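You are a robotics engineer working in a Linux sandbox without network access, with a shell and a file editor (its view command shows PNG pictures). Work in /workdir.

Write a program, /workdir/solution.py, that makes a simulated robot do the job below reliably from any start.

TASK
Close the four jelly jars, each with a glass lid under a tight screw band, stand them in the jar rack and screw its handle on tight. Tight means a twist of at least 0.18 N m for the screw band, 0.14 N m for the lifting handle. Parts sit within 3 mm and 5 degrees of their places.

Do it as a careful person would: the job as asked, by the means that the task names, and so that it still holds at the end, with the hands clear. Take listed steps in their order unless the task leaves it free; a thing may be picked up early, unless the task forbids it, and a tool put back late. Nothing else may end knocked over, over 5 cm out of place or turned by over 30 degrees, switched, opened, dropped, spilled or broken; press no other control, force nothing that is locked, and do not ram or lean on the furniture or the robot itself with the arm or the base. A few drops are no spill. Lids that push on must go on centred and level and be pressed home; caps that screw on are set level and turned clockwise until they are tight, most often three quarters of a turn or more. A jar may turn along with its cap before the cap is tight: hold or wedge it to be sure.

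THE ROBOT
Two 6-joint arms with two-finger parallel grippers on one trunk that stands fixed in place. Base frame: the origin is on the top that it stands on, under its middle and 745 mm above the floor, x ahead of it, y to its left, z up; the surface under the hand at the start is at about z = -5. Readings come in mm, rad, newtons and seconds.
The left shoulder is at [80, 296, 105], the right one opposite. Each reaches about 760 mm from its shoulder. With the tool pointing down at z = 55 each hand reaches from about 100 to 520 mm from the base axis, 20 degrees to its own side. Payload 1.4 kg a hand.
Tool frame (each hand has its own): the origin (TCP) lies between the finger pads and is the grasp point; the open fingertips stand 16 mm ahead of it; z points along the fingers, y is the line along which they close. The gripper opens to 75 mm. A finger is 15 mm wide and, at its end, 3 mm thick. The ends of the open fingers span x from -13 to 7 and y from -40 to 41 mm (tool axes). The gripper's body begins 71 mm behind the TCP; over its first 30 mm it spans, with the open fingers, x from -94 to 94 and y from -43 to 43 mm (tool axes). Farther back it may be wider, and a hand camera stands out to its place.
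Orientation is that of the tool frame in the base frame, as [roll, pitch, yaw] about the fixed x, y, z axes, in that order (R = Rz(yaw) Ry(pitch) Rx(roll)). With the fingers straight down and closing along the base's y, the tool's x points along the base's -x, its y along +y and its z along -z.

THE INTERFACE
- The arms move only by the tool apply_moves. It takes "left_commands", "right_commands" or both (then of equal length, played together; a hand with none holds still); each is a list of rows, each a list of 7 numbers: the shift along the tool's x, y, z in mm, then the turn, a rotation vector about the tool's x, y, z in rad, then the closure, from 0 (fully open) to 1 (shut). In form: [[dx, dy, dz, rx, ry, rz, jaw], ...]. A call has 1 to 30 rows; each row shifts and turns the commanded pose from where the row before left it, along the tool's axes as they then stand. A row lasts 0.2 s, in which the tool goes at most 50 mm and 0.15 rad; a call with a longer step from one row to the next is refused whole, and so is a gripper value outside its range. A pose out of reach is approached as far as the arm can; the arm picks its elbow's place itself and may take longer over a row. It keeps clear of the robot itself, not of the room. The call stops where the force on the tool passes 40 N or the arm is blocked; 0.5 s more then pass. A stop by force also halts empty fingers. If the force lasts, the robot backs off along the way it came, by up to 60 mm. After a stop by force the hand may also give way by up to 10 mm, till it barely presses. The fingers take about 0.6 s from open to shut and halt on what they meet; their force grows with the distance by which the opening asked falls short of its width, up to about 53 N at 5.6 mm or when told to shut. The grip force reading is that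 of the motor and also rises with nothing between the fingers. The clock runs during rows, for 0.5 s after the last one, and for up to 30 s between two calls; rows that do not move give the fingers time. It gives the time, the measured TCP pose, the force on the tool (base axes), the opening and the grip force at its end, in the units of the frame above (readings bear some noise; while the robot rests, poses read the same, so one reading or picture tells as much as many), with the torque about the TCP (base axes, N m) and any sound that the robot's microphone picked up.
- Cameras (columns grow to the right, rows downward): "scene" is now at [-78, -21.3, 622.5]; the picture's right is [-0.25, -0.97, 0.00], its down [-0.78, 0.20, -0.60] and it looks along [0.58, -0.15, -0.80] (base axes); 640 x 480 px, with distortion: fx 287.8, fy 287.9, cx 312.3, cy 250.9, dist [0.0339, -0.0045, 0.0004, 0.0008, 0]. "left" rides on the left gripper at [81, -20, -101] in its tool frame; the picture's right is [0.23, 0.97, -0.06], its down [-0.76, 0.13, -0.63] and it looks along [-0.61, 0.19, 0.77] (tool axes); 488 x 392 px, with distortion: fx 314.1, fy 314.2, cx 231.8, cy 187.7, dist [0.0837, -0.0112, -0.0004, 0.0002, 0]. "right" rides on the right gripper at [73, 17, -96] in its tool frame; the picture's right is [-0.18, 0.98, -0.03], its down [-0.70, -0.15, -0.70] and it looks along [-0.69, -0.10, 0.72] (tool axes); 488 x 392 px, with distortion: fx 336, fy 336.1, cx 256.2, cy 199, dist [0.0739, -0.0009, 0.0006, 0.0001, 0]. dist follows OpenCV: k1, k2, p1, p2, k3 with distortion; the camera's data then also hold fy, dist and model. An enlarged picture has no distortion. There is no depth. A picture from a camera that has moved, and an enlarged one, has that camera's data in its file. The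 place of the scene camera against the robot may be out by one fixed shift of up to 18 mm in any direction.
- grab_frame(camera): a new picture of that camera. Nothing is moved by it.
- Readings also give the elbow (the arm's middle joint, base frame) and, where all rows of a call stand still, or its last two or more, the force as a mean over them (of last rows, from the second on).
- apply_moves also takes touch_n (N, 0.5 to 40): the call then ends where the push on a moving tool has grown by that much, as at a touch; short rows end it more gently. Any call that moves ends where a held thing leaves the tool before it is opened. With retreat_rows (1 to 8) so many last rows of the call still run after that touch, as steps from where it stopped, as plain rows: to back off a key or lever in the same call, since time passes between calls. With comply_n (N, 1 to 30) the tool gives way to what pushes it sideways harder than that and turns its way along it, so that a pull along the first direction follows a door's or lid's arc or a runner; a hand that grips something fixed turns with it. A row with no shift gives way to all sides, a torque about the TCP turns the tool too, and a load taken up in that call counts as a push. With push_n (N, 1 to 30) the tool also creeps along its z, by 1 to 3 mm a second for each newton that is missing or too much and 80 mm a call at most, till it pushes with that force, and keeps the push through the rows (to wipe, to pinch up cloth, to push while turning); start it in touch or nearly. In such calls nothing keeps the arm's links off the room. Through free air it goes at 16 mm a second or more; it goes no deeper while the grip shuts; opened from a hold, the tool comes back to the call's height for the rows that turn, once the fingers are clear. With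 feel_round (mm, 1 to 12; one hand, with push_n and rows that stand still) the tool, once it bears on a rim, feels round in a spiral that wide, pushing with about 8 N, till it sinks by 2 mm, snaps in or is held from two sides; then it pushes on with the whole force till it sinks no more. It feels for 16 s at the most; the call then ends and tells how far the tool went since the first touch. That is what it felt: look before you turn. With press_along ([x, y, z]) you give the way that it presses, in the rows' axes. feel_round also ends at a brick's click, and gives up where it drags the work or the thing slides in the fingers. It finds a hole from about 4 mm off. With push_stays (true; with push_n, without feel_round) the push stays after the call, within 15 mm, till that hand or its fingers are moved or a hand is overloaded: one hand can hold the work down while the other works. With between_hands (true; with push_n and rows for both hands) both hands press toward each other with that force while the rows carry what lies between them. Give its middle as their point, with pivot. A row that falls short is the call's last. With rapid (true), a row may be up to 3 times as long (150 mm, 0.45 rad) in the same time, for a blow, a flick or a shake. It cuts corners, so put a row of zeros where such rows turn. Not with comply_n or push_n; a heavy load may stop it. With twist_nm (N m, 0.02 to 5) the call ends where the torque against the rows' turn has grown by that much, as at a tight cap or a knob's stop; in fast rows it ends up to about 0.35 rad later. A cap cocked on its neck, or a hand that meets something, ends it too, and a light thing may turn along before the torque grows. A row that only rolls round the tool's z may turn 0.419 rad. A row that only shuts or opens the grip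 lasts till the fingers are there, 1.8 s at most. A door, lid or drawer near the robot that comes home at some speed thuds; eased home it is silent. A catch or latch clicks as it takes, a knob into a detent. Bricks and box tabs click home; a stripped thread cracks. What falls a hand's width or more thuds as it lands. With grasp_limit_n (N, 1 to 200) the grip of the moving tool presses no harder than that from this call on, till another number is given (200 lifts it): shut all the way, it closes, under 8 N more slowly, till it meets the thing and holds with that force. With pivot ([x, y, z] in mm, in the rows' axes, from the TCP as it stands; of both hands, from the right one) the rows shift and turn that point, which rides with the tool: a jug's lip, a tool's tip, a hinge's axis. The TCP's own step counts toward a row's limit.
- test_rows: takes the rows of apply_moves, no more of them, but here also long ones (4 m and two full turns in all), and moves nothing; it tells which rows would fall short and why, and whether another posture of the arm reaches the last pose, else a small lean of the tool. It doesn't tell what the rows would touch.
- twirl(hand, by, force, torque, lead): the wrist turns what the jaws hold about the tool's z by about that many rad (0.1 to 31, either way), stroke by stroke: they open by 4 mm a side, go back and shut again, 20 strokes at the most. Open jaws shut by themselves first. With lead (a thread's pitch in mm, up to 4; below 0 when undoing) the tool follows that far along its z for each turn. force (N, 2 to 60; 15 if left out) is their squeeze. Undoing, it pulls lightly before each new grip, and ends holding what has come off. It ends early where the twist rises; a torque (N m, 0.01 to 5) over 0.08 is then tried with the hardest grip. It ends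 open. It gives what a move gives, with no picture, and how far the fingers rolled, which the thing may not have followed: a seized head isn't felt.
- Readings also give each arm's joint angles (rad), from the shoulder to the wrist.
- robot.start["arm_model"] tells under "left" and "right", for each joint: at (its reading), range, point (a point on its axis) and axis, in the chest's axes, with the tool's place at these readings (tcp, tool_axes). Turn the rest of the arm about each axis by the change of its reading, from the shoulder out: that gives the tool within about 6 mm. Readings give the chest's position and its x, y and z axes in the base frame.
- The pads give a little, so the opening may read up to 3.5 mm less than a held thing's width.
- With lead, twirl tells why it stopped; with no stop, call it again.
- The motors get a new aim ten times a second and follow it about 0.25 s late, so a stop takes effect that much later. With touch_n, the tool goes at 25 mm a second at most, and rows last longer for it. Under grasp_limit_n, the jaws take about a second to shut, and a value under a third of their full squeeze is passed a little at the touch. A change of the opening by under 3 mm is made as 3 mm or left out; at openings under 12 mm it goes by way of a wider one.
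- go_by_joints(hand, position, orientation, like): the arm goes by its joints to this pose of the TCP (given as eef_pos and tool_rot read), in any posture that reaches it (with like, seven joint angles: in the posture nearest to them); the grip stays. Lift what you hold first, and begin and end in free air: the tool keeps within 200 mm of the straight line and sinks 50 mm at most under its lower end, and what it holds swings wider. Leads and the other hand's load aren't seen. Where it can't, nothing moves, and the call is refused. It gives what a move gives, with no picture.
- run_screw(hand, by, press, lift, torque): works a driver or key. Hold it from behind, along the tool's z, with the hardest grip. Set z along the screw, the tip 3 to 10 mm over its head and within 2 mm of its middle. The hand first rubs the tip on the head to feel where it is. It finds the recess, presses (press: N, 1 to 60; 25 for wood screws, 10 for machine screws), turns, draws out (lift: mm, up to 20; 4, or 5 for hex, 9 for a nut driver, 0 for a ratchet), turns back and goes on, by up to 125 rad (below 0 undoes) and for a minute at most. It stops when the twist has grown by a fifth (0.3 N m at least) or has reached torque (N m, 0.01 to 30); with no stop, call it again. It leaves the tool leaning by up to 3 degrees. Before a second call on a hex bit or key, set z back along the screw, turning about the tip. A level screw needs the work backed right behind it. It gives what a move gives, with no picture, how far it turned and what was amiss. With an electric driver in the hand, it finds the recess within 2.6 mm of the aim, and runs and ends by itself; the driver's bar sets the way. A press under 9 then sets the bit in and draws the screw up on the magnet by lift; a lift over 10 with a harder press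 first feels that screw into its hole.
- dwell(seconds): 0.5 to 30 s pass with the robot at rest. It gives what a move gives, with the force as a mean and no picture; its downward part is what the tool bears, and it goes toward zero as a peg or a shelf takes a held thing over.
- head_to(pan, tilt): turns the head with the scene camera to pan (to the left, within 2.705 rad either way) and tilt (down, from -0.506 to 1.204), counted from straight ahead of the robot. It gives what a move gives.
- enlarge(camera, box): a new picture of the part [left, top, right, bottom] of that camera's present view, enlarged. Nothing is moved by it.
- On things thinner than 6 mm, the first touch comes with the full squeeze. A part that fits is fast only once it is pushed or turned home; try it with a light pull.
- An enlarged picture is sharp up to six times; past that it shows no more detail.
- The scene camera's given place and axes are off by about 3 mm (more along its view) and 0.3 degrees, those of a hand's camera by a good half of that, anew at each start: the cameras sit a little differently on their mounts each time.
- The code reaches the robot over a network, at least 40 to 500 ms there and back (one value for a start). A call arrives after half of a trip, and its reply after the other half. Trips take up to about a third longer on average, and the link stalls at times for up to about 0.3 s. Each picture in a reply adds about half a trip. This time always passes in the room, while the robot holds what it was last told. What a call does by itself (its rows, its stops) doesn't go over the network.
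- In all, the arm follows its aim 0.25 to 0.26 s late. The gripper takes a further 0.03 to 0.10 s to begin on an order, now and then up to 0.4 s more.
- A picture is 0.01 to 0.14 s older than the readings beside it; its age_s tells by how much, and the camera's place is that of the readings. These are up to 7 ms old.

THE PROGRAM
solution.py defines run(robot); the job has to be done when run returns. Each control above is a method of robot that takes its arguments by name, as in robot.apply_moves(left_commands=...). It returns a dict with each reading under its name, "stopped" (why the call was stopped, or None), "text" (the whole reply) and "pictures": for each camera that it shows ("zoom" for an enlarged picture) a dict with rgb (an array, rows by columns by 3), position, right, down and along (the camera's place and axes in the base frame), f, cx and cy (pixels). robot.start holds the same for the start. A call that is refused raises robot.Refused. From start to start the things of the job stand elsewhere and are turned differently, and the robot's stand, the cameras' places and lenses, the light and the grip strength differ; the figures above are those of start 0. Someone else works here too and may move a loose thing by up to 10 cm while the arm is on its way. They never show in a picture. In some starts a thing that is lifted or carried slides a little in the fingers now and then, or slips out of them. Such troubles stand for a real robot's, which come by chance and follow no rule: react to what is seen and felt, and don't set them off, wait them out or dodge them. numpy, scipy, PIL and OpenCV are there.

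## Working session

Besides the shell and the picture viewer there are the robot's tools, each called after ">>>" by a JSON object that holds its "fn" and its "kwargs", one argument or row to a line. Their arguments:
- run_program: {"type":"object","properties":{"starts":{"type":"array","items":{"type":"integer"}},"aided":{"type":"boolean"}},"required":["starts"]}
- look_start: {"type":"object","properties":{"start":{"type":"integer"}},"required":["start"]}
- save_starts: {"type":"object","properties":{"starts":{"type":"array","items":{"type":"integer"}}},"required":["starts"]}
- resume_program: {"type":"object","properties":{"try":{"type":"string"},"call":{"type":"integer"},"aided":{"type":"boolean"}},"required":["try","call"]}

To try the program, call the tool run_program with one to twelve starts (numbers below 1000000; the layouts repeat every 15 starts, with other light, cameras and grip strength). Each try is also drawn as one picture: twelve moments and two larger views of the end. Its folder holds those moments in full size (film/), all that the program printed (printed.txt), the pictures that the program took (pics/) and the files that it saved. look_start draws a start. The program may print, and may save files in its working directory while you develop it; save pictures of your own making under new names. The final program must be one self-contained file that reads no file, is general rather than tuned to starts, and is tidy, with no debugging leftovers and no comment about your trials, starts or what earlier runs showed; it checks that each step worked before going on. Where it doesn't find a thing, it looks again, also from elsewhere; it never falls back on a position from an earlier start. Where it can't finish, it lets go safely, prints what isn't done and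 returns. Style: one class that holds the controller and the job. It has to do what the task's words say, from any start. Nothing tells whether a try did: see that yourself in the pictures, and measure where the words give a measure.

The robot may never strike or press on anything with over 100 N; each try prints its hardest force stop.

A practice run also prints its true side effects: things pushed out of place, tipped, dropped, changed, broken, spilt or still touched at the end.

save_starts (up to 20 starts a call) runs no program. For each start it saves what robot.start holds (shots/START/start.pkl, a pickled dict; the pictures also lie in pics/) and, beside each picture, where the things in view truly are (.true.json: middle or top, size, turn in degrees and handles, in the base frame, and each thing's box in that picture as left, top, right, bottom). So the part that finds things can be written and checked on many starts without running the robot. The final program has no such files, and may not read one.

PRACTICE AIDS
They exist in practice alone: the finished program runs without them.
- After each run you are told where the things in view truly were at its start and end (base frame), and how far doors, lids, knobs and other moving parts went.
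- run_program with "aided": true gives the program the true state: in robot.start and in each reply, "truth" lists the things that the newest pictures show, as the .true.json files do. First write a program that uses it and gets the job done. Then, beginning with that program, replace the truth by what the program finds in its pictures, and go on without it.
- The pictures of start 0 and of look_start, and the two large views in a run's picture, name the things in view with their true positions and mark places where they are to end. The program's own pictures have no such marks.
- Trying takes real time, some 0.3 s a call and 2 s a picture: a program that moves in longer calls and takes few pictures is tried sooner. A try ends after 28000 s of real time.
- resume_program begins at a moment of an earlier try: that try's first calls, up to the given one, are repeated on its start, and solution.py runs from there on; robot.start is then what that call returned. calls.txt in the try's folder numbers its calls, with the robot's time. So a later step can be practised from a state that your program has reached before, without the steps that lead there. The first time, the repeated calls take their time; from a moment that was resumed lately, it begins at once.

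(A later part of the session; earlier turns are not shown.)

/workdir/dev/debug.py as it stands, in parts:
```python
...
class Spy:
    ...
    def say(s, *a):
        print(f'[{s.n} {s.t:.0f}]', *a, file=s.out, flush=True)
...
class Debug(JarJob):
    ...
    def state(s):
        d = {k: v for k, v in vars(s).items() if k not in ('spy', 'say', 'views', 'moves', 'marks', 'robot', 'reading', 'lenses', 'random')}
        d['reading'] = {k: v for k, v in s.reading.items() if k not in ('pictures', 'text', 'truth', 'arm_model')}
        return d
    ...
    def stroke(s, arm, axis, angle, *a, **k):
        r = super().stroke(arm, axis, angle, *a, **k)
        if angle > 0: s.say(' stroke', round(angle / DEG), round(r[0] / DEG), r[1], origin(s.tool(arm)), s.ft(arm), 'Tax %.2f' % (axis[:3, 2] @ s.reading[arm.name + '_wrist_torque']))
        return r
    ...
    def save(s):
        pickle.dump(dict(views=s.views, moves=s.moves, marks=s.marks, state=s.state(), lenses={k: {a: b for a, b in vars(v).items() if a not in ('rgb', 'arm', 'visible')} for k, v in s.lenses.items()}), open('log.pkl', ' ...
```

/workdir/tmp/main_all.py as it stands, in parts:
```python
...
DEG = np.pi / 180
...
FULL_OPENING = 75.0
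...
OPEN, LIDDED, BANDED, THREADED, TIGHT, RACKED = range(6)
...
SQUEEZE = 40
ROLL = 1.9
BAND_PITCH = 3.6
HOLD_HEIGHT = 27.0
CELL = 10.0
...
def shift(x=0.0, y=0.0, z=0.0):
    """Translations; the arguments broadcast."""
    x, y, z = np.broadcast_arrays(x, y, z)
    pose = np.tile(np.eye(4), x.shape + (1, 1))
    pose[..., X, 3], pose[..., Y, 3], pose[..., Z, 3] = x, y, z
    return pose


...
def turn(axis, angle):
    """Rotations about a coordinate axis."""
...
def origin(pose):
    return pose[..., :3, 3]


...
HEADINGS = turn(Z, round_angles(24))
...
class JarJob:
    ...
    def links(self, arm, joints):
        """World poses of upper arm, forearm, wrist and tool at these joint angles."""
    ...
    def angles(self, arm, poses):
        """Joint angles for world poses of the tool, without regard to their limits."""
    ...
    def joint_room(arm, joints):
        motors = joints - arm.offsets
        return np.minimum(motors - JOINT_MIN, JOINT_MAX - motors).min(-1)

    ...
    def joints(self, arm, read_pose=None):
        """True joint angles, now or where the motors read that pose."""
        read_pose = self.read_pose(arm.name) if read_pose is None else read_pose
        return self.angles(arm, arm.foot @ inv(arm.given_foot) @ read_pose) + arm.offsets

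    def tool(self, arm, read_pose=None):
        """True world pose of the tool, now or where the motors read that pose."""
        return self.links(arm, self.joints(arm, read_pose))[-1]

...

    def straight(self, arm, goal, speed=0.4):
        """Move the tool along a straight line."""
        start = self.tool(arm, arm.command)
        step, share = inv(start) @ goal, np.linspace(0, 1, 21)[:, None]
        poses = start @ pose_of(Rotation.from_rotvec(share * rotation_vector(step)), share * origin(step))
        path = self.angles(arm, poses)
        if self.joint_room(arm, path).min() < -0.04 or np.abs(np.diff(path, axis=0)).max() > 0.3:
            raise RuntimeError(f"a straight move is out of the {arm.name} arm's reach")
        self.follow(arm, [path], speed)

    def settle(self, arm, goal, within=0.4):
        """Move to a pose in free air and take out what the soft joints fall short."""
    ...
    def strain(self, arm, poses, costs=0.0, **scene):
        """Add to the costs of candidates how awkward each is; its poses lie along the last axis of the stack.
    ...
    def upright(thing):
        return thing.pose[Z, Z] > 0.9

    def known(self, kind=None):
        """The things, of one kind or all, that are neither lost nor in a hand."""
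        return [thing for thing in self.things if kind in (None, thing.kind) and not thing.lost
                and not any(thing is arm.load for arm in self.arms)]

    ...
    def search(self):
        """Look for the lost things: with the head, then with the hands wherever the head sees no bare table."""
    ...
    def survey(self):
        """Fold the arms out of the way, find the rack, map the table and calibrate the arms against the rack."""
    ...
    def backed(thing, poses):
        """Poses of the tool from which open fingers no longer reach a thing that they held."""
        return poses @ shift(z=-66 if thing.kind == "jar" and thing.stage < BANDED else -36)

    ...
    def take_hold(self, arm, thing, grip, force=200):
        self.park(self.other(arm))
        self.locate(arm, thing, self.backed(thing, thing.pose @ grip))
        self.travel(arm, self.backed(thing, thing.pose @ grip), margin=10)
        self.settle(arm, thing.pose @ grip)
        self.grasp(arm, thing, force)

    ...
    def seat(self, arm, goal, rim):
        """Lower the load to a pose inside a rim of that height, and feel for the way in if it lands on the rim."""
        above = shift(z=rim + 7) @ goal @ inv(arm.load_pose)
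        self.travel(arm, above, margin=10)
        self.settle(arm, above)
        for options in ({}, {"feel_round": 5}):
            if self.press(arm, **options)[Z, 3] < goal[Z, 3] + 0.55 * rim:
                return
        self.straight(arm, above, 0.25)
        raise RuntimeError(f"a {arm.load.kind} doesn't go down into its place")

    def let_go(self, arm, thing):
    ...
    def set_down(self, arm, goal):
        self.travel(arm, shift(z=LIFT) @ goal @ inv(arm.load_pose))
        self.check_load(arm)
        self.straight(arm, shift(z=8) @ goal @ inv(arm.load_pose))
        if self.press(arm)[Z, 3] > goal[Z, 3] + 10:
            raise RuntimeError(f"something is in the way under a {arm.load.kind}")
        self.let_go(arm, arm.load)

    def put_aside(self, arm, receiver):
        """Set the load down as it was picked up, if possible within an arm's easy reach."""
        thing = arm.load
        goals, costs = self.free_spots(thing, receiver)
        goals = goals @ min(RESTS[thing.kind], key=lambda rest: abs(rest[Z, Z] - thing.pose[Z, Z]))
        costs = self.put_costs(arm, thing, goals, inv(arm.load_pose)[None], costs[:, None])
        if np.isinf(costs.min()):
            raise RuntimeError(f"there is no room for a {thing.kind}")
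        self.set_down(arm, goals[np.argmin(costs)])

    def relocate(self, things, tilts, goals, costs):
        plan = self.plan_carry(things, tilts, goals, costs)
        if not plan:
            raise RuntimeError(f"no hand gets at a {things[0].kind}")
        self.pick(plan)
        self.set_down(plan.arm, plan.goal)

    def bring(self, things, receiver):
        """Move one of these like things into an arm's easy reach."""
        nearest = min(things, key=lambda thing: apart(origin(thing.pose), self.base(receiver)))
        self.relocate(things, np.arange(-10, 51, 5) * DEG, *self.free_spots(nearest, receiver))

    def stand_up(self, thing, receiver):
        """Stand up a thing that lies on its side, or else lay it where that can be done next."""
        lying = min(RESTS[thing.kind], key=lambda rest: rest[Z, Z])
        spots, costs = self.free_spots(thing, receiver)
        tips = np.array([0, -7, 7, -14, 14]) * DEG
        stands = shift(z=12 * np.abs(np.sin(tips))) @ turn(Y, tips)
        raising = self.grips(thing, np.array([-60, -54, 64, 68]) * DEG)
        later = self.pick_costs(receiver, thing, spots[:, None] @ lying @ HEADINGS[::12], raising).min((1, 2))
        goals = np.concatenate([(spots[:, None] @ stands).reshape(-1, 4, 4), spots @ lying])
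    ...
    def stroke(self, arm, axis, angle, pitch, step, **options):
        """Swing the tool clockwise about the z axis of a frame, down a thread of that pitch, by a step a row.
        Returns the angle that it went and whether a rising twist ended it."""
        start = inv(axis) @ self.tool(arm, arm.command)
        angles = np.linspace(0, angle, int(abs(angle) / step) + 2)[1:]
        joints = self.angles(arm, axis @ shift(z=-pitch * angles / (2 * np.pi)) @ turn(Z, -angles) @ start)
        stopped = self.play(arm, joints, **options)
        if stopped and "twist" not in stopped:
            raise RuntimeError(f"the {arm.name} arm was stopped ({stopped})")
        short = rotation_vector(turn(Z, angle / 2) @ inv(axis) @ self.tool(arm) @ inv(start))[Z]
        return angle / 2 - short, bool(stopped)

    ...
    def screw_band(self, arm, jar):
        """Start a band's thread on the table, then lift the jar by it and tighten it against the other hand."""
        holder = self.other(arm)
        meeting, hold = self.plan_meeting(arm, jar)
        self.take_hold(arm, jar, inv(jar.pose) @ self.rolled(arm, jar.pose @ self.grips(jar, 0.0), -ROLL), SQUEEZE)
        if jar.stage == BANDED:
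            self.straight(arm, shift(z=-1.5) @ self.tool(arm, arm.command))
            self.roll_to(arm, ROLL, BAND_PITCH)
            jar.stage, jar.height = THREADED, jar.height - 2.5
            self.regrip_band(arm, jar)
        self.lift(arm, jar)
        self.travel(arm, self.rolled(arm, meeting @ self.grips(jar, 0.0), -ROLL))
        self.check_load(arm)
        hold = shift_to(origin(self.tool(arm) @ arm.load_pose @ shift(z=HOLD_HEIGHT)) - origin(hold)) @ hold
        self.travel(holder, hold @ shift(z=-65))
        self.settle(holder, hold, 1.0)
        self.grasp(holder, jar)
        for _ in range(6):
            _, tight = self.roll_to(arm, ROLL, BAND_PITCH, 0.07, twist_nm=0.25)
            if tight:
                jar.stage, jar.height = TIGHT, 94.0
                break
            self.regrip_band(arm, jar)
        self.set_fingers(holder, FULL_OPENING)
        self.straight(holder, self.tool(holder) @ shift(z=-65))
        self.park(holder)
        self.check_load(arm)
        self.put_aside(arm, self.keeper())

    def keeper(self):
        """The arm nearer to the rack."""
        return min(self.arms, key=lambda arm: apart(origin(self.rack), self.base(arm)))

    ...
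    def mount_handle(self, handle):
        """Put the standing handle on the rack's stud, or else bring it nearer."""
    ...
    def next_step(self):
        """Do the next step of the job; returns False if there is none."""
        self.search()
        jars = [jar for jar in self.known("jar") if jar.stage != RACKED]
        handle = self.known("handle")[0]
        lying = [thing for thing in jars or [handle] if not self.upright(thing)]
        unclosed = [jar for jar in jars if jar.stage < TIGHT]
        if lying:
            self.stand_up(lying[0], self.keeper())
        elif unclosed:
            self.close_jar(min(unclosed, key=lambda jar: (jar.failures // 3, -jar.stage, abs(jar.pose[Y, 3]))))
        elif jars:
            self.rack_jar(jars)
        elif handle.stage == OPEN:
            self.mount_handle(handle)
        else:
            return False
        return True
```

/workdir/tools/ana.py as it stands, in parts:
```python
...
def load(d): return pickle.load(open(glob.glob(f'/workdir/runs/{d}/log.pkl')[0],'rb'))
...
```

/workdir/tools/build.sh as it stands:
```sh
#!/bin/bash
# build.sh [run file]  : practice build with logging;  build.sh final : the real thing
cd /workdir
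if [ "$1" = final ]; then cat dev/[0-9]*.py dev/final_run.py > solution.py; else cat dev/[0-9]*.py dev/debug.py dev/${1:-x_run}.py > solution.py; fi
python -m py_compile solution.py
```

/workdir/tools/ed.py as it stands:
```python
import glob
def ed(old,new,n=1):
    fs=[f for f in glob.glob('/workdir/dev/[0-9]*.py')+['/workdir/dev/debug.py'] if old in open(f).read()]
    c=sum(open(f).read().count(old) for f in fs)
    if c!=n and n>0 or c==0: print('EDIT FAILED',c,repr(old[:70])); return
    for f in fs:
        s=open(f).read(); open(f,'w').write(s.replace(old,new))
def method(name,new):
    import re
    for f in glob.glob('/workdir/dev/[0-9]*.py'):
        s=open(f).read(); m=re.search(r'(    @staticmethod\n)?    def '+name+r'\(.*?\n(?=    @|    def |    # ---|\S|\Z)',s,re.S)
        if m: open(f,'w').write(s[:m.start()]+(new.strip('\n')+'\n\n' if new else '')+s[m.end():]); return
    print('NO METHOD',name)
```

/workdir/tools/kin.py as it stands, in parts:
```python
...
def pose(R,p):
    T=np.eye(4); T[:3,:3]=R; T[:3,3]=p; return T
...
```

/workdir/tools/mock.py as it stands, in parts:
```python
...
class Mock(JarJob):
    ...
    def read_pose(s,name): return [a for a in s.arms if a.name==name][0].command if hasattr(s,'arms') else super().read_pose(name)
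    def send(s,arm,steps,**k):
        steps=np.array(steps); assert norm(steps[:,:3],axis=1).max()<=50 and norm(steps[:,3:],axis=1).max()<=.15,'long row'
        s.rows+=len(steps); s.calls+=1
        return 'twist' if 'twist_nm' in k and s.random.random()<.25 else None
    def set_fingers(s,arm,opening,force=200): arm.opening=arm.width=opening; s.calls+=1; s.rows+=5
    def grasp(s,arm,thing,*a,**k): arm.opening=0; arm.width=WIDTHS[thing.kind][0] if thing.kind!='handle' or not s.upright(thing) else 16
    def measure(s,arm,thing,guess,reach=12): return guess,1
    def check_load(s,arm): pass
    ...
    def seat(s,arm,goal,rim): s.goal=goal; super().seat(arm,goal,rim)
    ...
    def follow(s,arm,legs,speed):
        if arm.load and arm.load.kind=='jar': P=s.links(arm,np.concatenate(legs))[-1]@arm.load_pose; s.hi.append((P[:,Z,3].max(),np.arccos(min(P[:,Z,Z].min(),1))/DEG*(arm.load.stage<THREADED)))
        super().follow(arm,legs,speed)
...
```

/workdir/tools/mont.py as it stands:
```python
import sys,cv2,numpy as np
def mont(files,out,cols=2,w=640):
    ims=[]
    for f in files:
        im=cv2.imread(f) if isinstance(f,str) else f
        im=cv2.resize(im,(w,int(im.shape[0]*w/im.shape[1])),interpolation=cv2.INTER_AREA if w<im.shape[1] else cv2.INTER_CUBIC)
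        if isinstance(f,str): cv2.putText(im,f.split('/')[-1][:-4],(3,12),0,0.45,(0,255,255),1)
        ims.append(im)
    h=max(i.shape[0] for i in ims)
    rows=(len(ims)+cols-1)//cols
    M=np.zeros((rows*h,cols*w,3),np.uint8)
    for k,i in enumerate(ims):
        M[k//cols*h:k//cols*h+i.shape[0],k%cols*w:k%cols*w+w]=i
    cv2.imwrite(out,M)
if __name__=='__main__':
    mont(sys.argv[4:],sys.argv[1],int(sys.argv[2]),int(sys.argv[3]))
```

View /workdir/runs/017_start46/film.png

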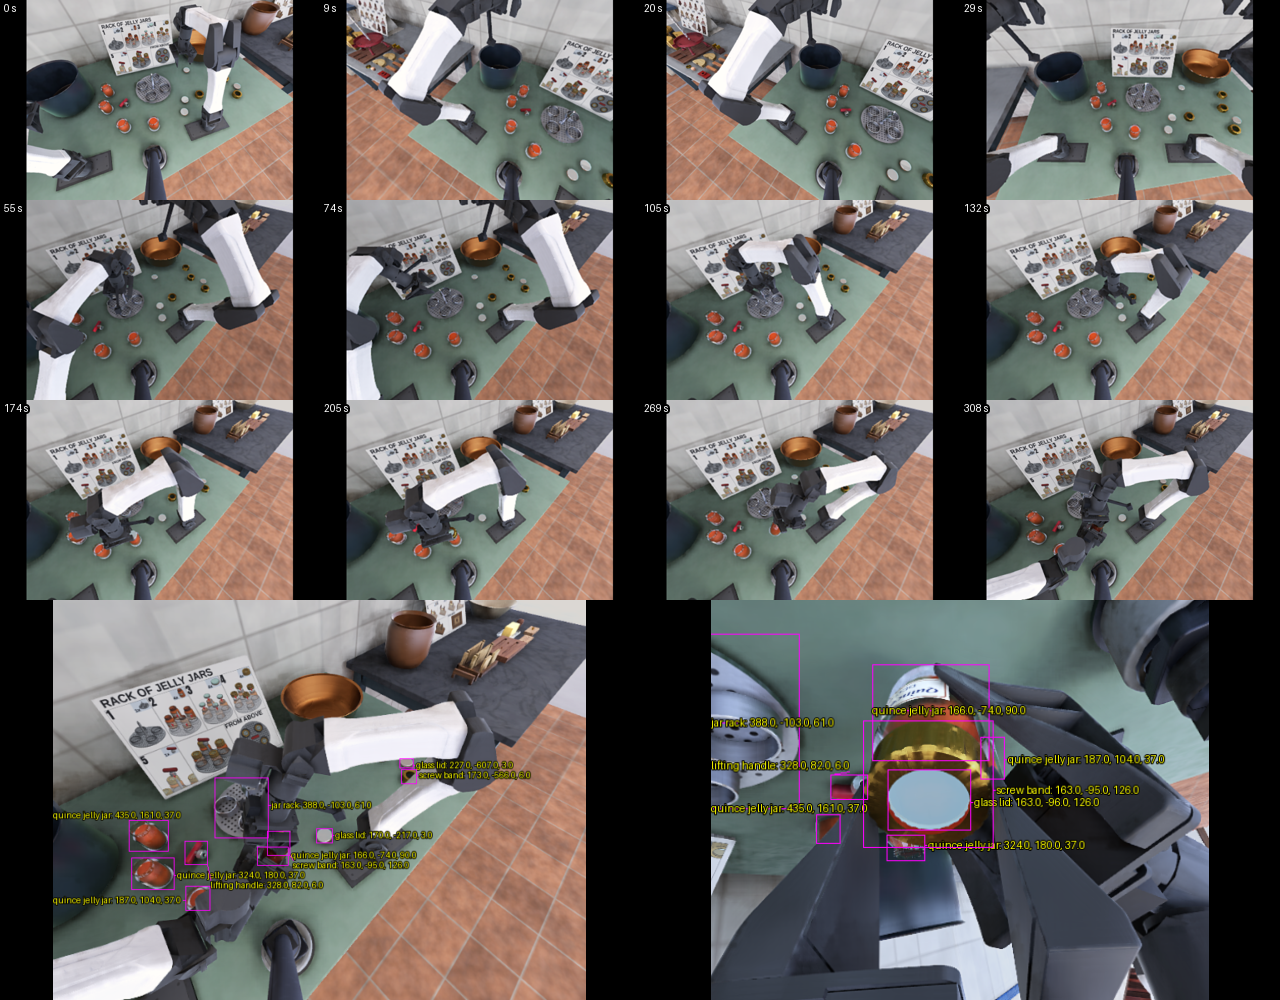

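```bash
cd /workdir && cat tools/mock.py tools/mockall.sh tools/off.py; python - <<'E'
import pickle,sys
sys.path.insert(0,'.')
for s in (46,51):
    L=pickle.load(open(f'runs/017_start{s}/log.pkl','rb'))
    for m in L['moves'][-7:]: print(m['n'],m['where'][-30:],m['F'],m['T'],round(float(m['got'][:3,2]@m['T']),2),m['w'],((m['qc']-m['q'])*57.3).round(1))
E
```

```text
"""kinematic dry run of the whole job over the saved layouts (no physics, no pictures)"""
from off import *
LAY=pickle.load(open('/workdir/tmp/layouts.pkl','rb'))
RUN={0:30,1:31,2:32,3:33,4:34,5:35,6:36,7:37,8:38,9:39,10:40,11:41,12:42,13:43}
class Mock(JarJob):
    def __init__(s,k):
        st=pickle.load(open(f'/workdir/shots/{k}/start.pkl','rb')); super().__init__(SimpleNamespace(start=st,Refused=KeyError)); s.rows=0; s.calls=0; s.log=[]; s.hi=[]
        if k in RUN:
            L=loadrun(f'01[45]_start{RUN[k]}'); s.rack=L['state']['rack']; W=[restore(L,v)[1] for v in L['views'] if v['where']=='survey/turn_head'][-3:]; s.map_table(W)
        else:
            L=loadrun(f'*_start44'); [setattr(s,a,L['state'][a]) for a in ('rack','clutter','on_table','searchable')]
        s.things=[]
        for x in LAY[k]:
            if kindof(x) in COUNTS:
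                t=s.new_thing(kindof(x)); P=turn(Z,(x['yaw']+90)*DEG)@RESTS[t.kind][0]; t.pose=shift(*(x['centre']-origin(P@shift(z=t.height/2)))[:2])@P; t.lost=False; s.things.append(t)
        r=np.random.default_rng(k)
        for a in s.arms: a.offsets=r.normal(0,1,6)*np.array([.4,.4,.4,2.5,1.5,3])*DEG; a.command=s.links(a,PARKED-a.offsets)[-1]
    def read_pose(s,name): return [a for a in s.arms if a.name==name][0].command if hasattr(s,'arms') else super().read_pose(name)
    def send(s,arm,steps,**k):
        steps=np.array(steps); assert norm(steps[:,:3],axis=1).max()<=50 and norm(steps[:,3:],axis=1).max()<=.15,'long row'
        s.rows+=len(steps); s.calls+=1
        return 'twist' if 'twist_nm' in k and s.random.random()<.25 else None
    def set_fingers(s,arm,opening,force=200): arm.opening=arm.width=opening; s.calls+=1; s.rows+=5
    def grasp(s,arm,thing,*a,**k): arm.opening=0; arm.width=WIDTHS[thing.kind][0] if thing.kind!='handle' or not s.upright(thing) else 16
    def measure(s,arm,thing,guess,reach=12): return guess,1
    def check_load(s,arm): pass
    def look(s,arm=None,*a): return s.place_camera(s.lenses[arm.name if arm else 'scene'],arm)
    def fit(s,view,edges,guess,*a): return guess,1
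    def seat(s,arm,goal,rim): s.goal=goal; super().seat(arm,goal,rim)
    def set_down(s,arm,goal): s.goal=goal; super().set_down(arm,goal)
    def press(s,arm,*a,**k): s.straight(arm,s.goal@inv(arm.load_pose)); return s.goal
    def follow(s,arm,legs,speed):
        if arm.load and arm.load.kind=='jar': P=s.links(arm,np.concatenate(legs))[-1]@arm.load_pose; s.hi.append((P[:,Z,3].max(),np.arccos(min(P[:,Z,Z].min(),1))/DEG*(arm.load.stage<THREADED)))
        super().follow(arm,legs,speed)
    def plan_carry(s,*a,**k):
        p=super().plan_carry(*a,**k)
        if p: s.log.append(f"{p.arm.name[0].upper()}{p.thing.kind[0]}{'' if 'rim' in k else '>'}{np.arccos(-p.grip[Z,Z])/DEG:.0f}:{p.cost:.0f}")
        return p
    def plan_meeting(s,arm,jar):
        m,h=super().plan_meeting(arm,jar); s.log.append(f'M{origin(m).astype(int)}{np.arccos(m[Z,Z])/DEG:.0f}'); return m,h
if __name__=='__main__':
  import traceback
  for k in eval(sys.argv[1]):
    j=Mock(k); t=time.time()
    try:
        for i in range(45):
            if not j.next_step() or any(a.load for a in j.arms): break
    except RuntimeError as e: j.log.append(f"ERR {e} {[f.name for f in traceback.extract_tb(e.__traceback__)][1:]}")
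    print(k,*j.log,f'| sim {j.rows*.2+j.calls*.9:.0f}s cpu {time.time()-t:.0f}s jar z/tilt',np.max(j.hi+[(0,0)],0).round(),flush=True)
cd /workdir/tools; export OMP_NUM_THREADS=1 OPENBLAS_NUM_THREADS=1; (python mock.py 'range(0,7)' > ../tmp/o1 2>&1 &  python mock.py "range(7,${1:-14})" > ../tmp/o2 2>&1; wait); tail -qn 20 ../tmp/o1 ../tmp/o2
"""offline helpers: load the dev program as module M"""
import sys,glob,pickle,json,types,cv2,time,copy,os
import numpy as np
sys.path.insert(0,'/workdir/tools')
from mont import mont
src=''.join(open(f).read() for f in sorted(glob.glob('/workdir/dev/[0-9]*.py')))
open('/workdir/tmp/main_all.py','w').write(src)
exec(compile(src,'/workdir/tmp/main_all.py','exec'))
np.set_printoptions(precision=2,suppress=True,linewidth=220)
if os.path.exists('/workdir/tmp/m.png'): os.remove('/workdir/tmp/m.png')
def fromshot(s):
    st=pickle.load(open(f'/workdir/shots/{s}/start.pkl','rb'))
    return JarJob(SimpleNamespace(start=st))
def rundir(d): return sorted(glob.glob(f'/workdir/runs/{d}'))[-1]
def loadrun(d):
    d=rundir(d); L=pickle.load(open(d+'/log.pkl','rb')); L['dir']=d
    fs=sorted([f for f in glob.glob(d+'/pics/*.png')],key=lambda f:int(f.split('/')[-1].split('_')[0]))
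    for v,f in zip(L['views'],fs[len(fs)-len(L['views']):]): v['file']=f
    return L
def restore(L,v):
    """job + view as they were at logged view v"""
    j=JarJob.__new__(JarJob); vars(j).update(copy.deepcopy(v['state'])); j.random=np.random.default_rng(0)
    vars(j).setdefault('table_colours',{})
    for a in j.arms:
        if not hasattr(a,'foot'): a.given_foot=shift(60.,-300.*a.side,105.); a.foot=shift_to(a.base_shift)@a.given_foot
    for t in j.things: vars(t).setdefault('stage',0)
    w=SimpleNamespace(**{k:v[k] for k in ('size','given','pose','focal','centre','distortion')})
    w.rgb=cv2.imread(v['file'])[:,:,::-1].copy()
    w.arm={a.name:a for a in j.arms}.get(v['name'])
    if not hasattr(j,'scene_lift'): j.scene_lift=j.scene_shift[2]
    j.lenses={k:SimpleNamespace(**x,rgb=np.zeros((*x['size'][::-1],3),np.uint8)) for k,x in L['lenses'].items()}
    w.visible=j.unhidden(w)
    return j,w
def bgr(v): return np.ascontiguousarray(v.rgb[:,:,::-1])
def dots(j,v,im,P,c=(0,255,255),r=1):
    for u in j.project(v,np.asarray(P,float).reshape(-1,3)): cv2.circle(im,tuple(int(round(a)) for a in np.clip(u,-999,9999)),r,c,-1)
def kindof(t): return t['name'].split()[-1]
131 rew_band/roll_to/stroke/stroke [-2.3, 1.3, -5.0] [-0.09, -0.13, -0.07] -0.0 50.6 [ 0.3 -0.3 -0.  -1.4 -0.6  0.9]
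132 rew_band/roll_to/stroke/stroke [0.0, -0.6, -2.6] [0.12, -0.08, 0.04] -0.07 50.6 [ 0.3 -0.1 -0.1 -1.3 -0.5  0.5]
133 w_band/regrip_band/set_fingers [1.1, 0.9, 0.4] [-0.06, -0.01, 0.02] -0.02 74.9 [ 0.4 -0.1 -0.  -0.6  0.   0.4]
134 rip_band/roll_to/stroke/stroke [0.3, -1.2, -0.8] [-0.05, 0.07, -0.01] 0.04 74.9 [-0.1  0.1  0.   0.2 -0.  -0.5]
135 rip_band/roll_to/stroke/stroke [0.1, 1.6, 2.5] [-0.09, 0.02, -0.04] 0.04 74.9 [ 0.2 -0.1  0.1 -0.   0.3 -0.3]
136 p_band/grasp/grasp/set_fingers [0.7, 0.0, 0.1] [-0.06, -0.02, 0.0] -0.01 50.9 [ 0.1  0.2 -0.2 -1.4 -0.2 -0.9]
137 rew_band/roll_to/stroke/stroke [1.5, 2.6, -0.8] [0.03, 0.08, 0.05] -0.01 50.6 [-4.   1.4 -0.6 -1.5 -2.  16.4]
155 rew_band/roll_to/stroke/stroke [1.9, -0.6, -3.7] [0.18, 0.22, -0.05] -0.03 50.4 [-0.   0.4 -0.2 -2.  -0.2 -0.3]
156 rew_band/roll_to/stroke/stroke [2.4, -1.4, -0.7] [0.24, 0.32, -0.05] -0.07 50.4 [-0.2  0.6 -0.5 -1.8 -0.2 -0.4]
157 w_band/regrip_band/set_fingers [0.4, 0.4, 0.7] [0.03, 0.02, -0.01] 0.0 75.0 [-0.3  0.6 -0.2 -0.7  0.  -0.2]
158 rip_band/roll_to/stroke/stroke [0.3, 0.9, 0.9] [-0.02, -0.01, -0.05] 0.05 75.0 [ 0.1  0.2 -0.3 -0.1  0.1  0.6]
159 rip_band/roll_to/stroke/stroke [-1.6, 0.1, -1.0] [-0.05, -0.06, -0.01] 0.03 75.0 [ 0.3  0.  -0.4 -0.1  0.2  0.9]
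160 p_band/grasp/grasp/set_fingers [-1.7, 0.9, 0.3] [-0.05, -0.13, 0.07] -0.02 50.4 [-0.2 -0.1 -0.2 -0.1 -0.1  0.5]
161 rew_band/roll_to/stroke/stroke [-0.5, 0.0, 0.5] [-0.13, 0.03, -0.03] 0.02 50.4 [  6.6   0.9  -2.8  -2.2   0.3 -25.5]
```

```bash
cd /workdir && python - <<'E'
import sys; sys.path.insert(0,'tools')
from ed import *
ed('"twist" not in stopped','"torque grew" not in stopped')
method('straight','''
    def straight(self, arm, goal, speed=0.4):
        """Move the tool along a straight line."""
        poses = self.links(arm, np.linspace(self.joints(arm, arm.command), self.angles(arm, goal), 21))[-1]
        poses[:, :3, 3] = np.linspace(origin(poses[0]), origin(goal), 21)
        path = self.angles(arm, poses)
        if self.joint_room(arm, path).min() < -0.04 or np.abs(np.diff(path, axis=0)).max() > 0.4:
            raise RuntimeError(f"a straight move is out of the {arm.name} arm's reach")
        self.follow(arm, [path], speed)
''')
method('press','''
    def press(self, arm, depth, **options):
        """Lower the load till it bears on something, by at least that depth if it can; returns its pose."""
        down = [float(value) for value in -self.tool(arm)[Z, :3]]
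        self.send(arm, np.zeros((min(5 + int(depth / 1.3), 30), 6)), push_n=5, press_along=down, **options)
        arm.command = self.read_pose(arm.name)
        return self.tool(arm) @ arm.load_pose
''')
ed('''        for options in ({}, {"feel_round": 5}):
            if self.press(arm, **options)''','''        for depth, options in ((rim + 7, {}), (0, {"feel_round": 4})):
            if self.press(arm, depth, **options)''')
ed("if self.press(arm)[Z, 3]","if self.press(arm, 12)[Z, 3]")
ed('''        self.check_load(arm)
        self.seat(arm, correction @ plan.goal, rim)
''','''        self.check_load(arm)
        self.seat(arm, correction @ plan.goal, rim)
        self.let_go(arm, handle)
        handle.stage = THREADED

    def plan_stroke(self, handle, arms):
        """Arm, grip and angle for as long a stroke on the mounted handle as comes easily."""
        tilts, leans = np.mgrid[-48:49:8, -48:49:8].reshape(2, -1) * DEG
        grips = (HEADINGS[::12, None] @ self.grips(handle, tilts, leans)).reshape(-1, 4, 4)
        sweeps = np.array([200, 160, 130, 100, 75, 50]) * DEG
        strokes = (handle.pose @ turn(Z, np.linspace(0, -sweeps, 6).T))[:, None] @ grips[:, None]
        stages = np.concatenate([strokes, self.backed(handle, strokes[:, :, ::5])], 2)
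        costs = 20 / sweeps[:, None] + 8 * (1 + grips[:, Z, Z])
        costs = np.array([self.strain(arm, stages, costs, ignore=[handle], width=FULL_OPENING) for arm in arms])
        if np.isinf(costs.min()):
            raise RuntimeError("no hand can turn the handle")
        arm, sweep, grip = np.unravel_index(np.argmin(costs), costs.shape)
        return arms[arm], grips[grip], sweeps[sweep]

    def screw_handle(self, handle):
        """Turn the mounted handle, stroke by stroke, till it is tight."""
        arm, grip, sweep = self.plan_stroke(handle, self.arms)
        self.take_hold(arm, handle, grip, SQUEEZE)
        for _ in range(12):
            angle, tight = self.stroke(arm, handle.pose, sweep, HANDLE_PITCH, 0.06, twist_nm=HANDLE_TWIST)
            handle.pose = handle.pose @ turn(Z, -angle) @ shift(z=-HANDLE_PITCH * angle / (2 * np.pi))
            if tight:
                handle.stage = TIGHT
                break
            self.set_fingers(arm, FULL_OPENING)
            handle.pose, score = self.measure(arm, handle, handle.pose, 6)
            arm, grip, sweep = self.plan_stroke(handle, [arm])
            self.settle(arm, handle.pose @ grip)
            self.grasp(arm, handle, SQUEEZE)
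        self.let_go(arm, handle)
''')
ed('''            self.mount_handle(handle)
''','''            self.mount_handle(handle)
        elif handle.stage == THREADED:
            self.screw_handle(handle)
''')
ed("BAND_PITCH = 3.6\n","BAND_PITCH, HANDLE_PITCH = 3.6, 2.0\nBAND_TWIST, HANDLE_TWIST = 0.25, 0.21\n")
ed("twist_nm=0.25","twist_nm=BAND_TWIST")
E
cat > dev/x_exp.py <<'E'
def run(robot):
    j=Debug(robot)
    try:
        j.survey(); j.search()
        h=j.known('handle')[0]
        for i in range(8):
            j.say('STEP'); j.marks[j.spy.n] = copy.deepcopy(j.state())
            if not j.upright(h): j.stand_up(h,j.keeper())
            elif h.stage==OPEN: j.mount_handle(h)
            elif h.stage==THREADED: j.screw_handle(h); break
    except Exception as e: print('ERR',e); j.say(traceback.format_exc())
    finally: j.save(); print(j.spy.t, time.time()-j.spy.t0)
E
tools/build.sh x_exp; sed -i "s/return 'twist' if/return 'torque grew' if/; s/if not j.next_step() or any(a.load for a in j.arms): break/if not j.next_step(): break/" tools/mock.py
python - <<'E'
s=open('/workdir/tools/mock.py').read()
s=s.replace("if __name__","""    def plan_stroke(s,h,arms):
        a,g,w=super().plan_stroke(h,arms); s.log.append(f'{a.name[0]}S{w/DEG:.0f}/{np.arccos(-g[Z,Z])/DEG:.0f}'); return a,g,w
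if __name__""")
open('/workdir/tools/mock.py','w').write(s)
E
bash tools/mockall.sh 15 | sed -E 's/^([0-9]+) .*(.{200})$/\1 ... \2/'
```

```text
0 ... b5:0 M[ 258 -126   86]24 Lj>0:7 Rl5:0 Rb5:0 M[272 -21  97]26 Lj>5:7 Rl0:0 Rb10:0 M[137 -58  64]34 Rj30:3 Rj20:2 Lj20:1 Rj10:0 Lh>64:5 Rh25:2 rS100/39 rS130/52 | sim 834s cpu 23s jar z/tilt [169.  11.]
1 ... 31 Lj>15:8 Rl5:0 Rb0:0 M[ 222 -142   47]35 Rj>30:7 Rl0:0 Rb0:0 M[ 245 -199   82]18 Rj15:1 Rj15:1 Rj5:0 Rj5:0 Lh>68:7 Rh20:1 rS100/22 rS130/43 rS75/33 rS130/49 | sim 785s cpu 27s jar z/tilt [148.  11.]
2 ... 5:1 Lb10:0 M[316  74  98]20 Ll20:1 Lb5:4 ERR there is no room for both hands on a jar ['next_step', 'close_jar', 'screw_band', 'plan_meeting', 'plan_meeting'] | sim 505s cpu 16s jar z/tilt [118.   1.]
3 ... 120 -97  93]27 Rl5:0 Rb0:0 M[ 396 -205   44]26 Rl5:1 Rb10:6 M[ 274 -173   85]22 Rj0:0 Rj0:0 Rj0:0 Rj5:0 Lh>55:7 Rh5:0 rS100/11 rS200/0 rS160/0 rS200/0 rS160/0 | sim 858s cpu 33s jar z/tilt [170.  11.]
4 ... 0 Rb5:0 M[321 -27  47]30 Lj>5:6 Rl0:1 Rb5:0 M[282  26  63]22 Rl20:1 Rb0:0 M[ 320 -234  112]20 Rj5:0 Rj5:0 Rj0:0 Rj5:0 Lh>55:6 Rh15:1 rS100/22 rS130/33 rS75/25 | sim 726s cpu 26s jar z/tilt [198.   0.]
5 ...  M[124 -64  64]35 Lj>0:6 Rl5:0 Rb5:3 M[133  41  75]33 Rl25:2 Rb>40:14 Lb0:0 M[270 220  62]30 Rj0:0 Rj0:0 Rj0:0 Rj0:1 Rh>84:29 Rh>59:4 Rh10:0 rS100/18 rS130/33 | sim 812s cpu 35s jar z/tilt [147.   0.]
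6 ... 10:0 Lb10:0 M[386 224  65]23 Lj>10:7 Ll5:0 Lb5:0 M[358 209  85]26 Lj>20:7 Rl0:0 Rb5:0 M[174  32  67]39 Lj0:0 Lj0:0 Lj0:0 Lj5:0 Lh>99:20 Lh>59:4 Lh20:1 lS75/22 | sim 750s cpu 37s jar z/tilt [191.  11.]
7 ... 0 M[213  68  74]28 Lj>50:20 Ll5:0 Lb5:0 M[411 174  83]20 Lj>10:5 Rl>5:7 Ll5:0 Lb10:0 M[263 192  58]23 Lj5:0 Lj5:0 Lj0:0 Lj5:0 Lh>59:4 Lh15:1 lS100/22 lS100/29 | sim 838s cpu 27s jar z/tilt [118.   2.]
8 ... 16 Lj>5:4 Rl5:8 Rb0:0 M[160 -16  59]34 Lj25:3 Lj10:0 Lj5:0 Lj0:0 Lh>63:10 Lh15:1 lS100/22 lS130/41 lS75/35 lS130/33 lS130/29 lS75/18 lS130/41 lS75/35 lS130/33 | sim 804s cpu 31s jar z/tilt [169.  11.]
9 ...   56]27 Rj>10:6 Rl10:1 Rb5:0 M[ 367 -243   61]41 Rl>40:12 Rl25:2 Rb20:1 M[ 329 -247   56]26 Rj0:0 Rj0:0 Rj0:0 Rj0:3 Rh>129:28 Rh>64:4 Rh20:2 rS100/29 rS100/29 | sim 832s cpu 43s jar z/tilt [175.  11.]
10 ...  Lb5:0 M[358 207  74]30 Ll20:2 Lb10:3 M[309 226  79]16 Lj>15:6 Ll25:2 Lb5:6 M[367 150  96]18 Lj0:0 Lj0:0 Lj0:0 Lj10:1 Lh>55:4 Lh15:1 lS100/18 lS100/29 lS75/18 | sim 727s cpu 27s jar z/tilt [168.   0.]
11 ... 7]24 Lj>5:6 Rl5:0 Rb5:0 M[296 -20  63]28 Rj>10:5 Rl5:0 Rb5:0 M[165 -88  63]34 Rj5:0 Rj5:0 Rj5:0 Rj5:1 Rh>59:6 Rh20:1 rS75/29 rS75/25 rS100/35 rS75/25 rS100/33 | sim 802s cpu 30s jar z/tilt [127.   1.]
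12 ... 8 Lj>20:5 Rl5:0 Lb0:0 M[177  91  90]16 Ll0:3 Lb0:0 M[288 199  99]16 Lj5:0 Lj5:0 Lj5:0 Lj5:0 ERR no hand gets at a handle ['next_step', 'stand_up', 'relocate'] | sim 663s cpu 26s jar z/tilt [140.  11.]
13 ... >15:6 Rl5:0 Rb5:0 M[ 425 -104   40]45 Rl20:1 Rb>45:15 Rb0:0 M[263 -51  72]25 Rj0:0 Rj0:0 Rj0:0 Rj5:0 Rh>55:4 Rh15:1 rS75/22 rS100/18 rS100/22 rS100/29 rS75/18 | sim 864s cpu 32s jar z/tilt [134.   0.]
14 ... [ 323 -251   33]44 Ll10:1 Lb>40:16 Lb5:0 ERR there is no room for both hands on a jar ['next_step', 'close_jar', 'screw_band', 'plan_meeting', 'plan_meeting'] | sim 555s cpu 19s jar z/tilt [168.   3.]
```

>>> {"fn": "run_program", "kwargs": {
  "starts": [46,37,35],
  "aided": true
}}

```text
start 46: the program ran to its end; ended at 152 s after 75 calls; force stops 0; side effects: jr handle is still touched; picture: runs/018_start46/film.png
truly, at the start (base frame, mm): jar rack middle [388.0, -103.0, 61.0], turned 19.0 degrees; quince jelly jar middle [324.0, 180.0, 37.0], turned -168.0 degrees; glass lid middle [170.0, -217.0, 3.0], turned -90.0 degrees; quince jelly jar middle [187.0, 104.0, 37.0], turned 146.0 degrees; glass lid middle [460.0, -361.0, 3.0], turned -108.0 degrees; quince jelly jar middle [435.0, 161.0, 37.0], turned 124.0 degrees; glass lid middle [241.0, -252.0, 3.0], turned -177.0 degrees; quince jelly jar middle [148.0, -39.0, 37.0], turned 58.0 degrees; glass lid middle [227.0, -607.0, 3.0], turned 91.0 degrees; screw band middle [173.0, -566.0, 6.0], turned 29.0 degrees; screw band middle [247.0, -349.0, 6.0], turned 153.0 degrees; screw band middle [304.0, -564.0, 6.0], turned -74.0 degrees; lifting handle middle [328.0, 82.0, 6.0], turned 129.0 degrees; water bath pot middle [472.0, 374.0, 87.0], turned -74.0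 degrees; leaflet middle [661.0, -108.0, 128.0], turned -91.0 degrees; copper preserving pan middle [609.0, -528.0, 49.0], turned -61.0 degrees
truly, at the end (base frame, mm): jar rack middle [388.0, -103.0, 61.0], turned 19.0 degrees; quince jelly jar middle [324.0, 180.0, 37.0], turned -168.0 degrees; glass lid middle [170.0, -217.0, 3.0], turned -90.0 degrees; glass lid middle [460.0, -361.0, 3.0], turned -108.0 degrees; quince jelly jar middle [435.0, 161.0, 37.0], turned 124.0 degrees; glass lid middle [241.0, -252.0, 3.0], turned -177.0 degrees; quince jelly jar middle [148.0, -39.0, 37.0], turned 58.0 degrees; glass lid middle [227.0, -607.0, 3.0], turned 91.0 degrees; screw band middle [173.0, -566.0, 6.0], turned 29.0 degrees; screw band middle [247.0, -349.0, 6.0], turned 153.0 degrees; screw band middle [304.0, -564.0, 6.0], turned -74.0 degrees; screw band middle [402.0, -605.0, 6.0], turned 143.0 degrees; lifting handle middle [140.0, -139.0, 21.0], turned 90.0 degrees
ERR something is in the way under a handle
152.2 195.6211314201355

start 37: the program ran to its end; ended at 165 s after 87 calls; force stops 0; side effects: none; picture: runs/018_start37/film.png
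truly, at the start (base frame, mm): jar rack middle [350.0, 220.0, 60.0], turned -85.0 degrees; quince jelly jar middle [335.0, 652.0, 36.0], turned -151.0 degrees; glass lid middle [342.0, -238.0, 2.0], turned -24.0 degrees; quince jelly jar middle [198.0, 418.0, 36.0], turned -9.0 degrees; glass lid middle [363.0, 68.0, 2.0], turned 120.0 degrees; quince jelly jar middle [552.0, 522.0, 36.0], turned -138.0 degrees; glass lid middle [428.0, -33.0, 2.0], turned -74.0 degrees; quince jelly jar middle [481.0, 450.0, 36.0], turned -107.0 degrees; glass lid middle [183.0, 159.0, 2.0], turned -33.0 degrees; screw band middle [147.0, 67.0, 5.0], turned 51.0 degrees; screw band middle [277.0, -103.0, 5.0], turned -7.0 degrees; screw band middle [460.0, 56.0, 5.0], turned -6.0 degrees; screw band middle [91.0, -74.0, 5.0], turned 57.0 degrees; lifting handle middle [284.0, 442.0, 5.0], turned -95.0 degrees; copper preserving pan middle [558.0, -220.0, 48.0], turned -111.0 degrees
truly, at the end (base frame, mm): jar rack middle [444.0, 216.0, 60.0], turned -86.0 degrees; quince jelly jar middle [335.0, 652.0, 36.0], turned -151.0 degrees; glass lid middle [342.0, -238.0, 2.0], turned -24.0 degrees; glass lid middle [363.0, 68.0, 2.0], turned 120.0 degrees; quince jelly jar middle [552.0, 522.0, 36.0], turned -138.0 degrees; glass lid middle [428.0, -33.0, 2.0], turned -74.0 degrees; quince jelly jar middle [481.0, 450.0, 36.0], turned -107.0 degrees; glass lid middle [183.0, 159.0, 2.0], turned -33.0 degrees; screw band middle [147.0, 67.0, 5.0], turned 51.0 degrees; screw band middle [277.0, -103.0, 5.0], turned -7.0 degrees; screw band middle [460.0, 56.0, 5.0], turned -6.0 degrees; screw band middle [91.0, -74.0, 5.0], turned 57.0 degrees; lifting handle middle [284.0, 442.0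, 5.0], turned -95.0 degrees; water bath pot middle [677.0, 656.0, 86.0], turned -77.0 degrees; leaflet middle [706.0, 162.0, 127.0], turned -96.0 degrees
ERR a handle isn't where it should be
163.7 206.68860793113708

start 35: the program ran to its end; ended at 174 s after 81 calls; force stops 1, the hardest at 40 N; side effects: jr bath is still touched; picture: runs/018_start35/film.png
truly, at the start (base frame, mm): jar rack middle [308.0, -217.0, 64.0], turned -109.0 degrees; quince jelly jar middle [230.0, 172.0, 40.0], turned -112.0 degrees; glass lid middle [238.0, -403.0, 6.0], turned -46.0 degrees; quince jelly jar middle [255.0, -37.0, 40.0], turned -77.0 degrees; glass lid middle [326.0, -506.0, 6.0], turned -53.0 degrees; quince jelly jar middle [114.0, -51.0, 40.0], turned 103.0 degrees; glass lid middle [268.0, -721.0, 6.0], turned 59.0 degrees; quince jelly jar middle [366.0, 136.0, 40.0], turned 3.0 degrees; glass lid middle [463.0, -482.0, 6.0], turned -74.0 degrees; screw band middle [550.0, -449.0, 9.0], turned 169.0 degrees; screw band middle [356.0, -423.0, 9.0], turned 163.0 degrees; screw band middle [118.0, -432.0, 9.0], turned -27.0 degrees; screw band middle [383.0, -658.0, 9.0], turned 161.0 degrees; lifting handle middle [444.0, -119.0, 10.0], turned -81.0 degrees; water bath pot middle [586.0, 244.0, 90.0], turned -92.0 degrees
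truly, at the end (base frame, mm): jar rack middle [308.0, -217.0, 64.0], turned -109.0 degrees; quince jelly jar middle [230.0, 172.0, 40.0], turned -112.0 degrees; glass lid middle [238.0, -403.0, 6.0], turned -46.0 degrees; quince jelly jar middle [255.0, -37.0, 40.0], turned -77.0 degrees; quince jelly jar middle [114.0, -51.0, 40.0], turned 103.0 degrees; quince jelly jar middle [366.0, 136.0, 40.0], turned 3.0 degrees; screw band middle [550.0, -449.0, 9.0], turned 169.0 degrees; screw band middle [356.0, -423.0, 9.0], turned 163.0 degrees; lifting handle middle [444.0, -119.0, 10.0], turned -81.0 degrees; water bath pot middle [589.0, 238.0, 90.0], turned -86.0 degrees; leaflet middle [643.0, -176.0, 132.0], turned -82.0 degrees
ERR the left arm was stopped (stopped in row 5 (left hand): the force on the tool passed its limit at 40 N (the readings are from after the stop); the commanded pose is now the measured one)
174.0 212.23391318321228
```

```bash
cd /workdir && for s in 46 37 35; do echo == $s; awk '/cal right/{p=1} p' runs/018_start$s/log.txt | grep -v '^  ' | cut -c1-200 | head -30; done; grep stock runs/018_start35/log.txt | grep -v fit; grep 'fit.*handle' runs/018_start35/log.txt
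```

```text
== 46
[61 122] cal right [-0.1  0.1  0.4 -4.   0.3  2.4] [-23.2  -3.2   4.4] [-0.2 -0.5  0. ] [-0.9 -0.9 -0.8] [1.7 2.3 2.3 1.1 1.5 1.3 1.6]
[62 126] STEP
[62 126] plan stand_up/relocate ('left', 'handle', array([309.,  67.,   7.]), array([ 107., -140.,   14.]), 'tilt', 114, 'cost', 38.3) 0.5s
[64 133]  fit locate [329.5  86.5   4.4] d [ 5.2 -2.8  1.1] [0.1 0.1 0.3] 0.76 handle[328, 82, 6]y129t99
[64 133]  fit locate [333.2  86.5   0.9] d [ 2.3  0.  -2.4] [-0. -0.  3.] 0.35 handle[328, 82, 6]y129t99
[64 133]  fit locate [329.4  86.5   4.4] d [ 4.4 -4.   1.1] [  0.1   0.  -13.7] 0.76 handle[328, 82, 6]y129t99
[64 133]  fit locate [330.1  84.6   2.2] d [-5.9  0.3 -1.1] [0.1 0.  6.9] 0.53 handle[328, 82, 6]y129t99
[64 133]  fit locate [327.6  88.9   4.4] d [-4.4  6.5  1.1] [ 0.   0.  -6.9] 0.47 handle[328, 82, 6]y129t99
[70 143]  grasp left F[-6.2 -7.2 20.7] T[0.5, 0.57, 0.26] w59.2
[73 150]  fit set_down [ 141.7 -140.7   31.4] d [2.1 0.3 1.4] [ 0.1  1.7 -0.3] 0.91 handle[141, -139, 23]y90t99
[74 151] !! ["left hand out of reach, approached as far as the arm can: row 3 (row 3: the arm would meet the robot's body; short by 3.0 mm and 0.017 rad)"]
[75 152] !! ["left hand out of reach, approached as far as the arm can: row 1 (row 1: the arm would meet the robot's body; short by 0.0 mm and 0.0 rad)"]
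[75 152]  press {} [ 109.9 -141.3   24.3] -> [ 109.9 -141.3   24.3] F[-1.1  0.2  5.6] T[-0.41, 0.49, -0.18] w59.2 None
[75 152] Traceback (most recent call last):
RuntimeError: something is in the way under a handle

== 37
[69 131] cal right [ 1.   0.7  0.  -3.4 -0.3  0.4] [-107.7   -3.8    4. ] [-0.6 -1.   0. ] [ 2.   0.7 -2.2] [2.8 1.6 2.  1.1 3.5 1.6 0.9]
[73 138]  fit take_stock [ 212.7 -456.6   42.8] d [12.7 -3.2  1.8] [ 0. -0.  0.] 0.04 
[82 153]  fit take_stock [225.  657.1  42.7] d [ 5.  -9.6  1.7] [-0.4 -0.4  0. ] 0.90 
[82 153] stock jar[225.  657.1  42.7]
[82 153] STEP
[82 153] plan stand_up/relocate ('left', 'handle', array([299., 444.,   7.]), array([156., 579.,  14.]), 'tilt', 99, 'cost', 22.7) 0.8s
[85 164]  fit locate [265.7 446.7   3.9] d [-0.  0.  0.] [0. 0. 0.] 0.00 handle[284, 442, 5]y-95t99
[85 164]  fit locate [265.7 446.7   3.9] d [0. 0. 0.] [ 0.  0. -0.] 0.00 handle[284, 442, 5]y-95t99
[85 164]  fit locate [265.7 446.7   3.9] d [0. 0. 0.] [0. 0. 0.] 0.00 handle[284, 442, 5]y-95t99
[85 164]  fit locate [265.7 446.7   3.9] d [0. 0. 0.] [0. 0. 0.] 0.00 handle[284, 442, 5]y-95t99
[85 164]  fit locate [265.7 446.7   3.9] d [-0.  0.  0.] [0. 0. 0.] 0.00 handle[284, 442, 5]y-95t99
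[87 164]  fit take_stock [374.1 453.   12.1] d [14.2 -3.   1.5] [-0.   0.   3.1] 0.31 
[87 164]  fit take_stock [368.6 435.8  11.7] d [-0.8 -9.2  1. ] [-0.  -0.  -1.5] 0.32 
[87 164]  fit take_stock [372.9 450.9  14.4] d [10.6 -6.1  3.7] [-0.1 -0.  -5.1] 0.35 
[87 164]  fit take_stock [373.3 444.3  13.3] d [-7.5  6.7  2.7] [-0.  -0.  -0.9] 0.12 
[87 164]  fit take_stock [374.8 446.   15.4] d [-7.9  8.7  4.7] [ 0.1 -0.1  2.6] 0.16 
[87 164] Traceback (most recent call last):
RuntimeError: a handle isn't where it should be

== 35
[64 137] cal right [ 0.   0.4 -0.5 -2.2  1.   0.8] [-21.4  -9.8  -2.8] [-0.2 -0.6  0. ] [-0.9 -0.1 -1. ] [1.3 1.9 1.4 2.3 2.4 2.7 3.3]
[81 174] !! ['stopped in row 5 (left hand): the force on the tool passed its limit at 40 N (the readings are from after the stop); the commanded pose is now the measured one']
[81 174] Traceback (most recent call last):
RuntimeError: the left arm was stopped (stopped in row 5 (left hand): the force on the tool passed its limit at 40 N (the readings are from after the stop); the commanded pose is now the measured one)

[29 27] stock jar[105.1 -61.9  42.3] jar[220.3 158.   43.1] jar[356.3 123.4  41.2] jar[244.3 -48.1  42.9] lid[ 231.6 -415.8   -1.6] lid[ 256.5 -725.4    4.7] lid[ 315.2 -512.8    4.2] lid[ 452.6 -491.9    1.6] band[ 371.5 -663.4   11.8] band[ 536.2 -456.3   12.3] band[ 344.1 -429.9   12.7] handle[ 441.5 -132.6    1.2]
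[29 27]  fit take_stock [ 429.3 -134.5    1.2] d [ 9.3 -4.5 -9.4] [-0.   0.5  8.6] 0.85 handle[444, -119, 10]y-81t99
[29 27]  fit take_stock [ 429.2 -134.4    1.3] d [10.  -2.1 -9.3] [-0.   0.5 22.5] 0.85 handle[444, -119, 10]y-81t99
[29 27]  fit take_stock [ 429.4 -134.5    1.3] d [ 8.  -6.6 -9.4] [ 0.1  0.5 -5.3] 0.86 handle[444, -119, 10]y-81t99
[29 27]  fit take_stock [ 426.  -132.5    9.5] d [-6.2  1.8 -1.1] [-0.1 -0.1  5.9] 0.27 handle[444, -119, 10]y-81t99
[29 27]  fit take_stock [ 427.2 -133.8    4.2] d [-6.6  4.7 -6.5] [-0.2 -0.   2.2] 0.61 handle[444, -119, 10]y-81t99
```

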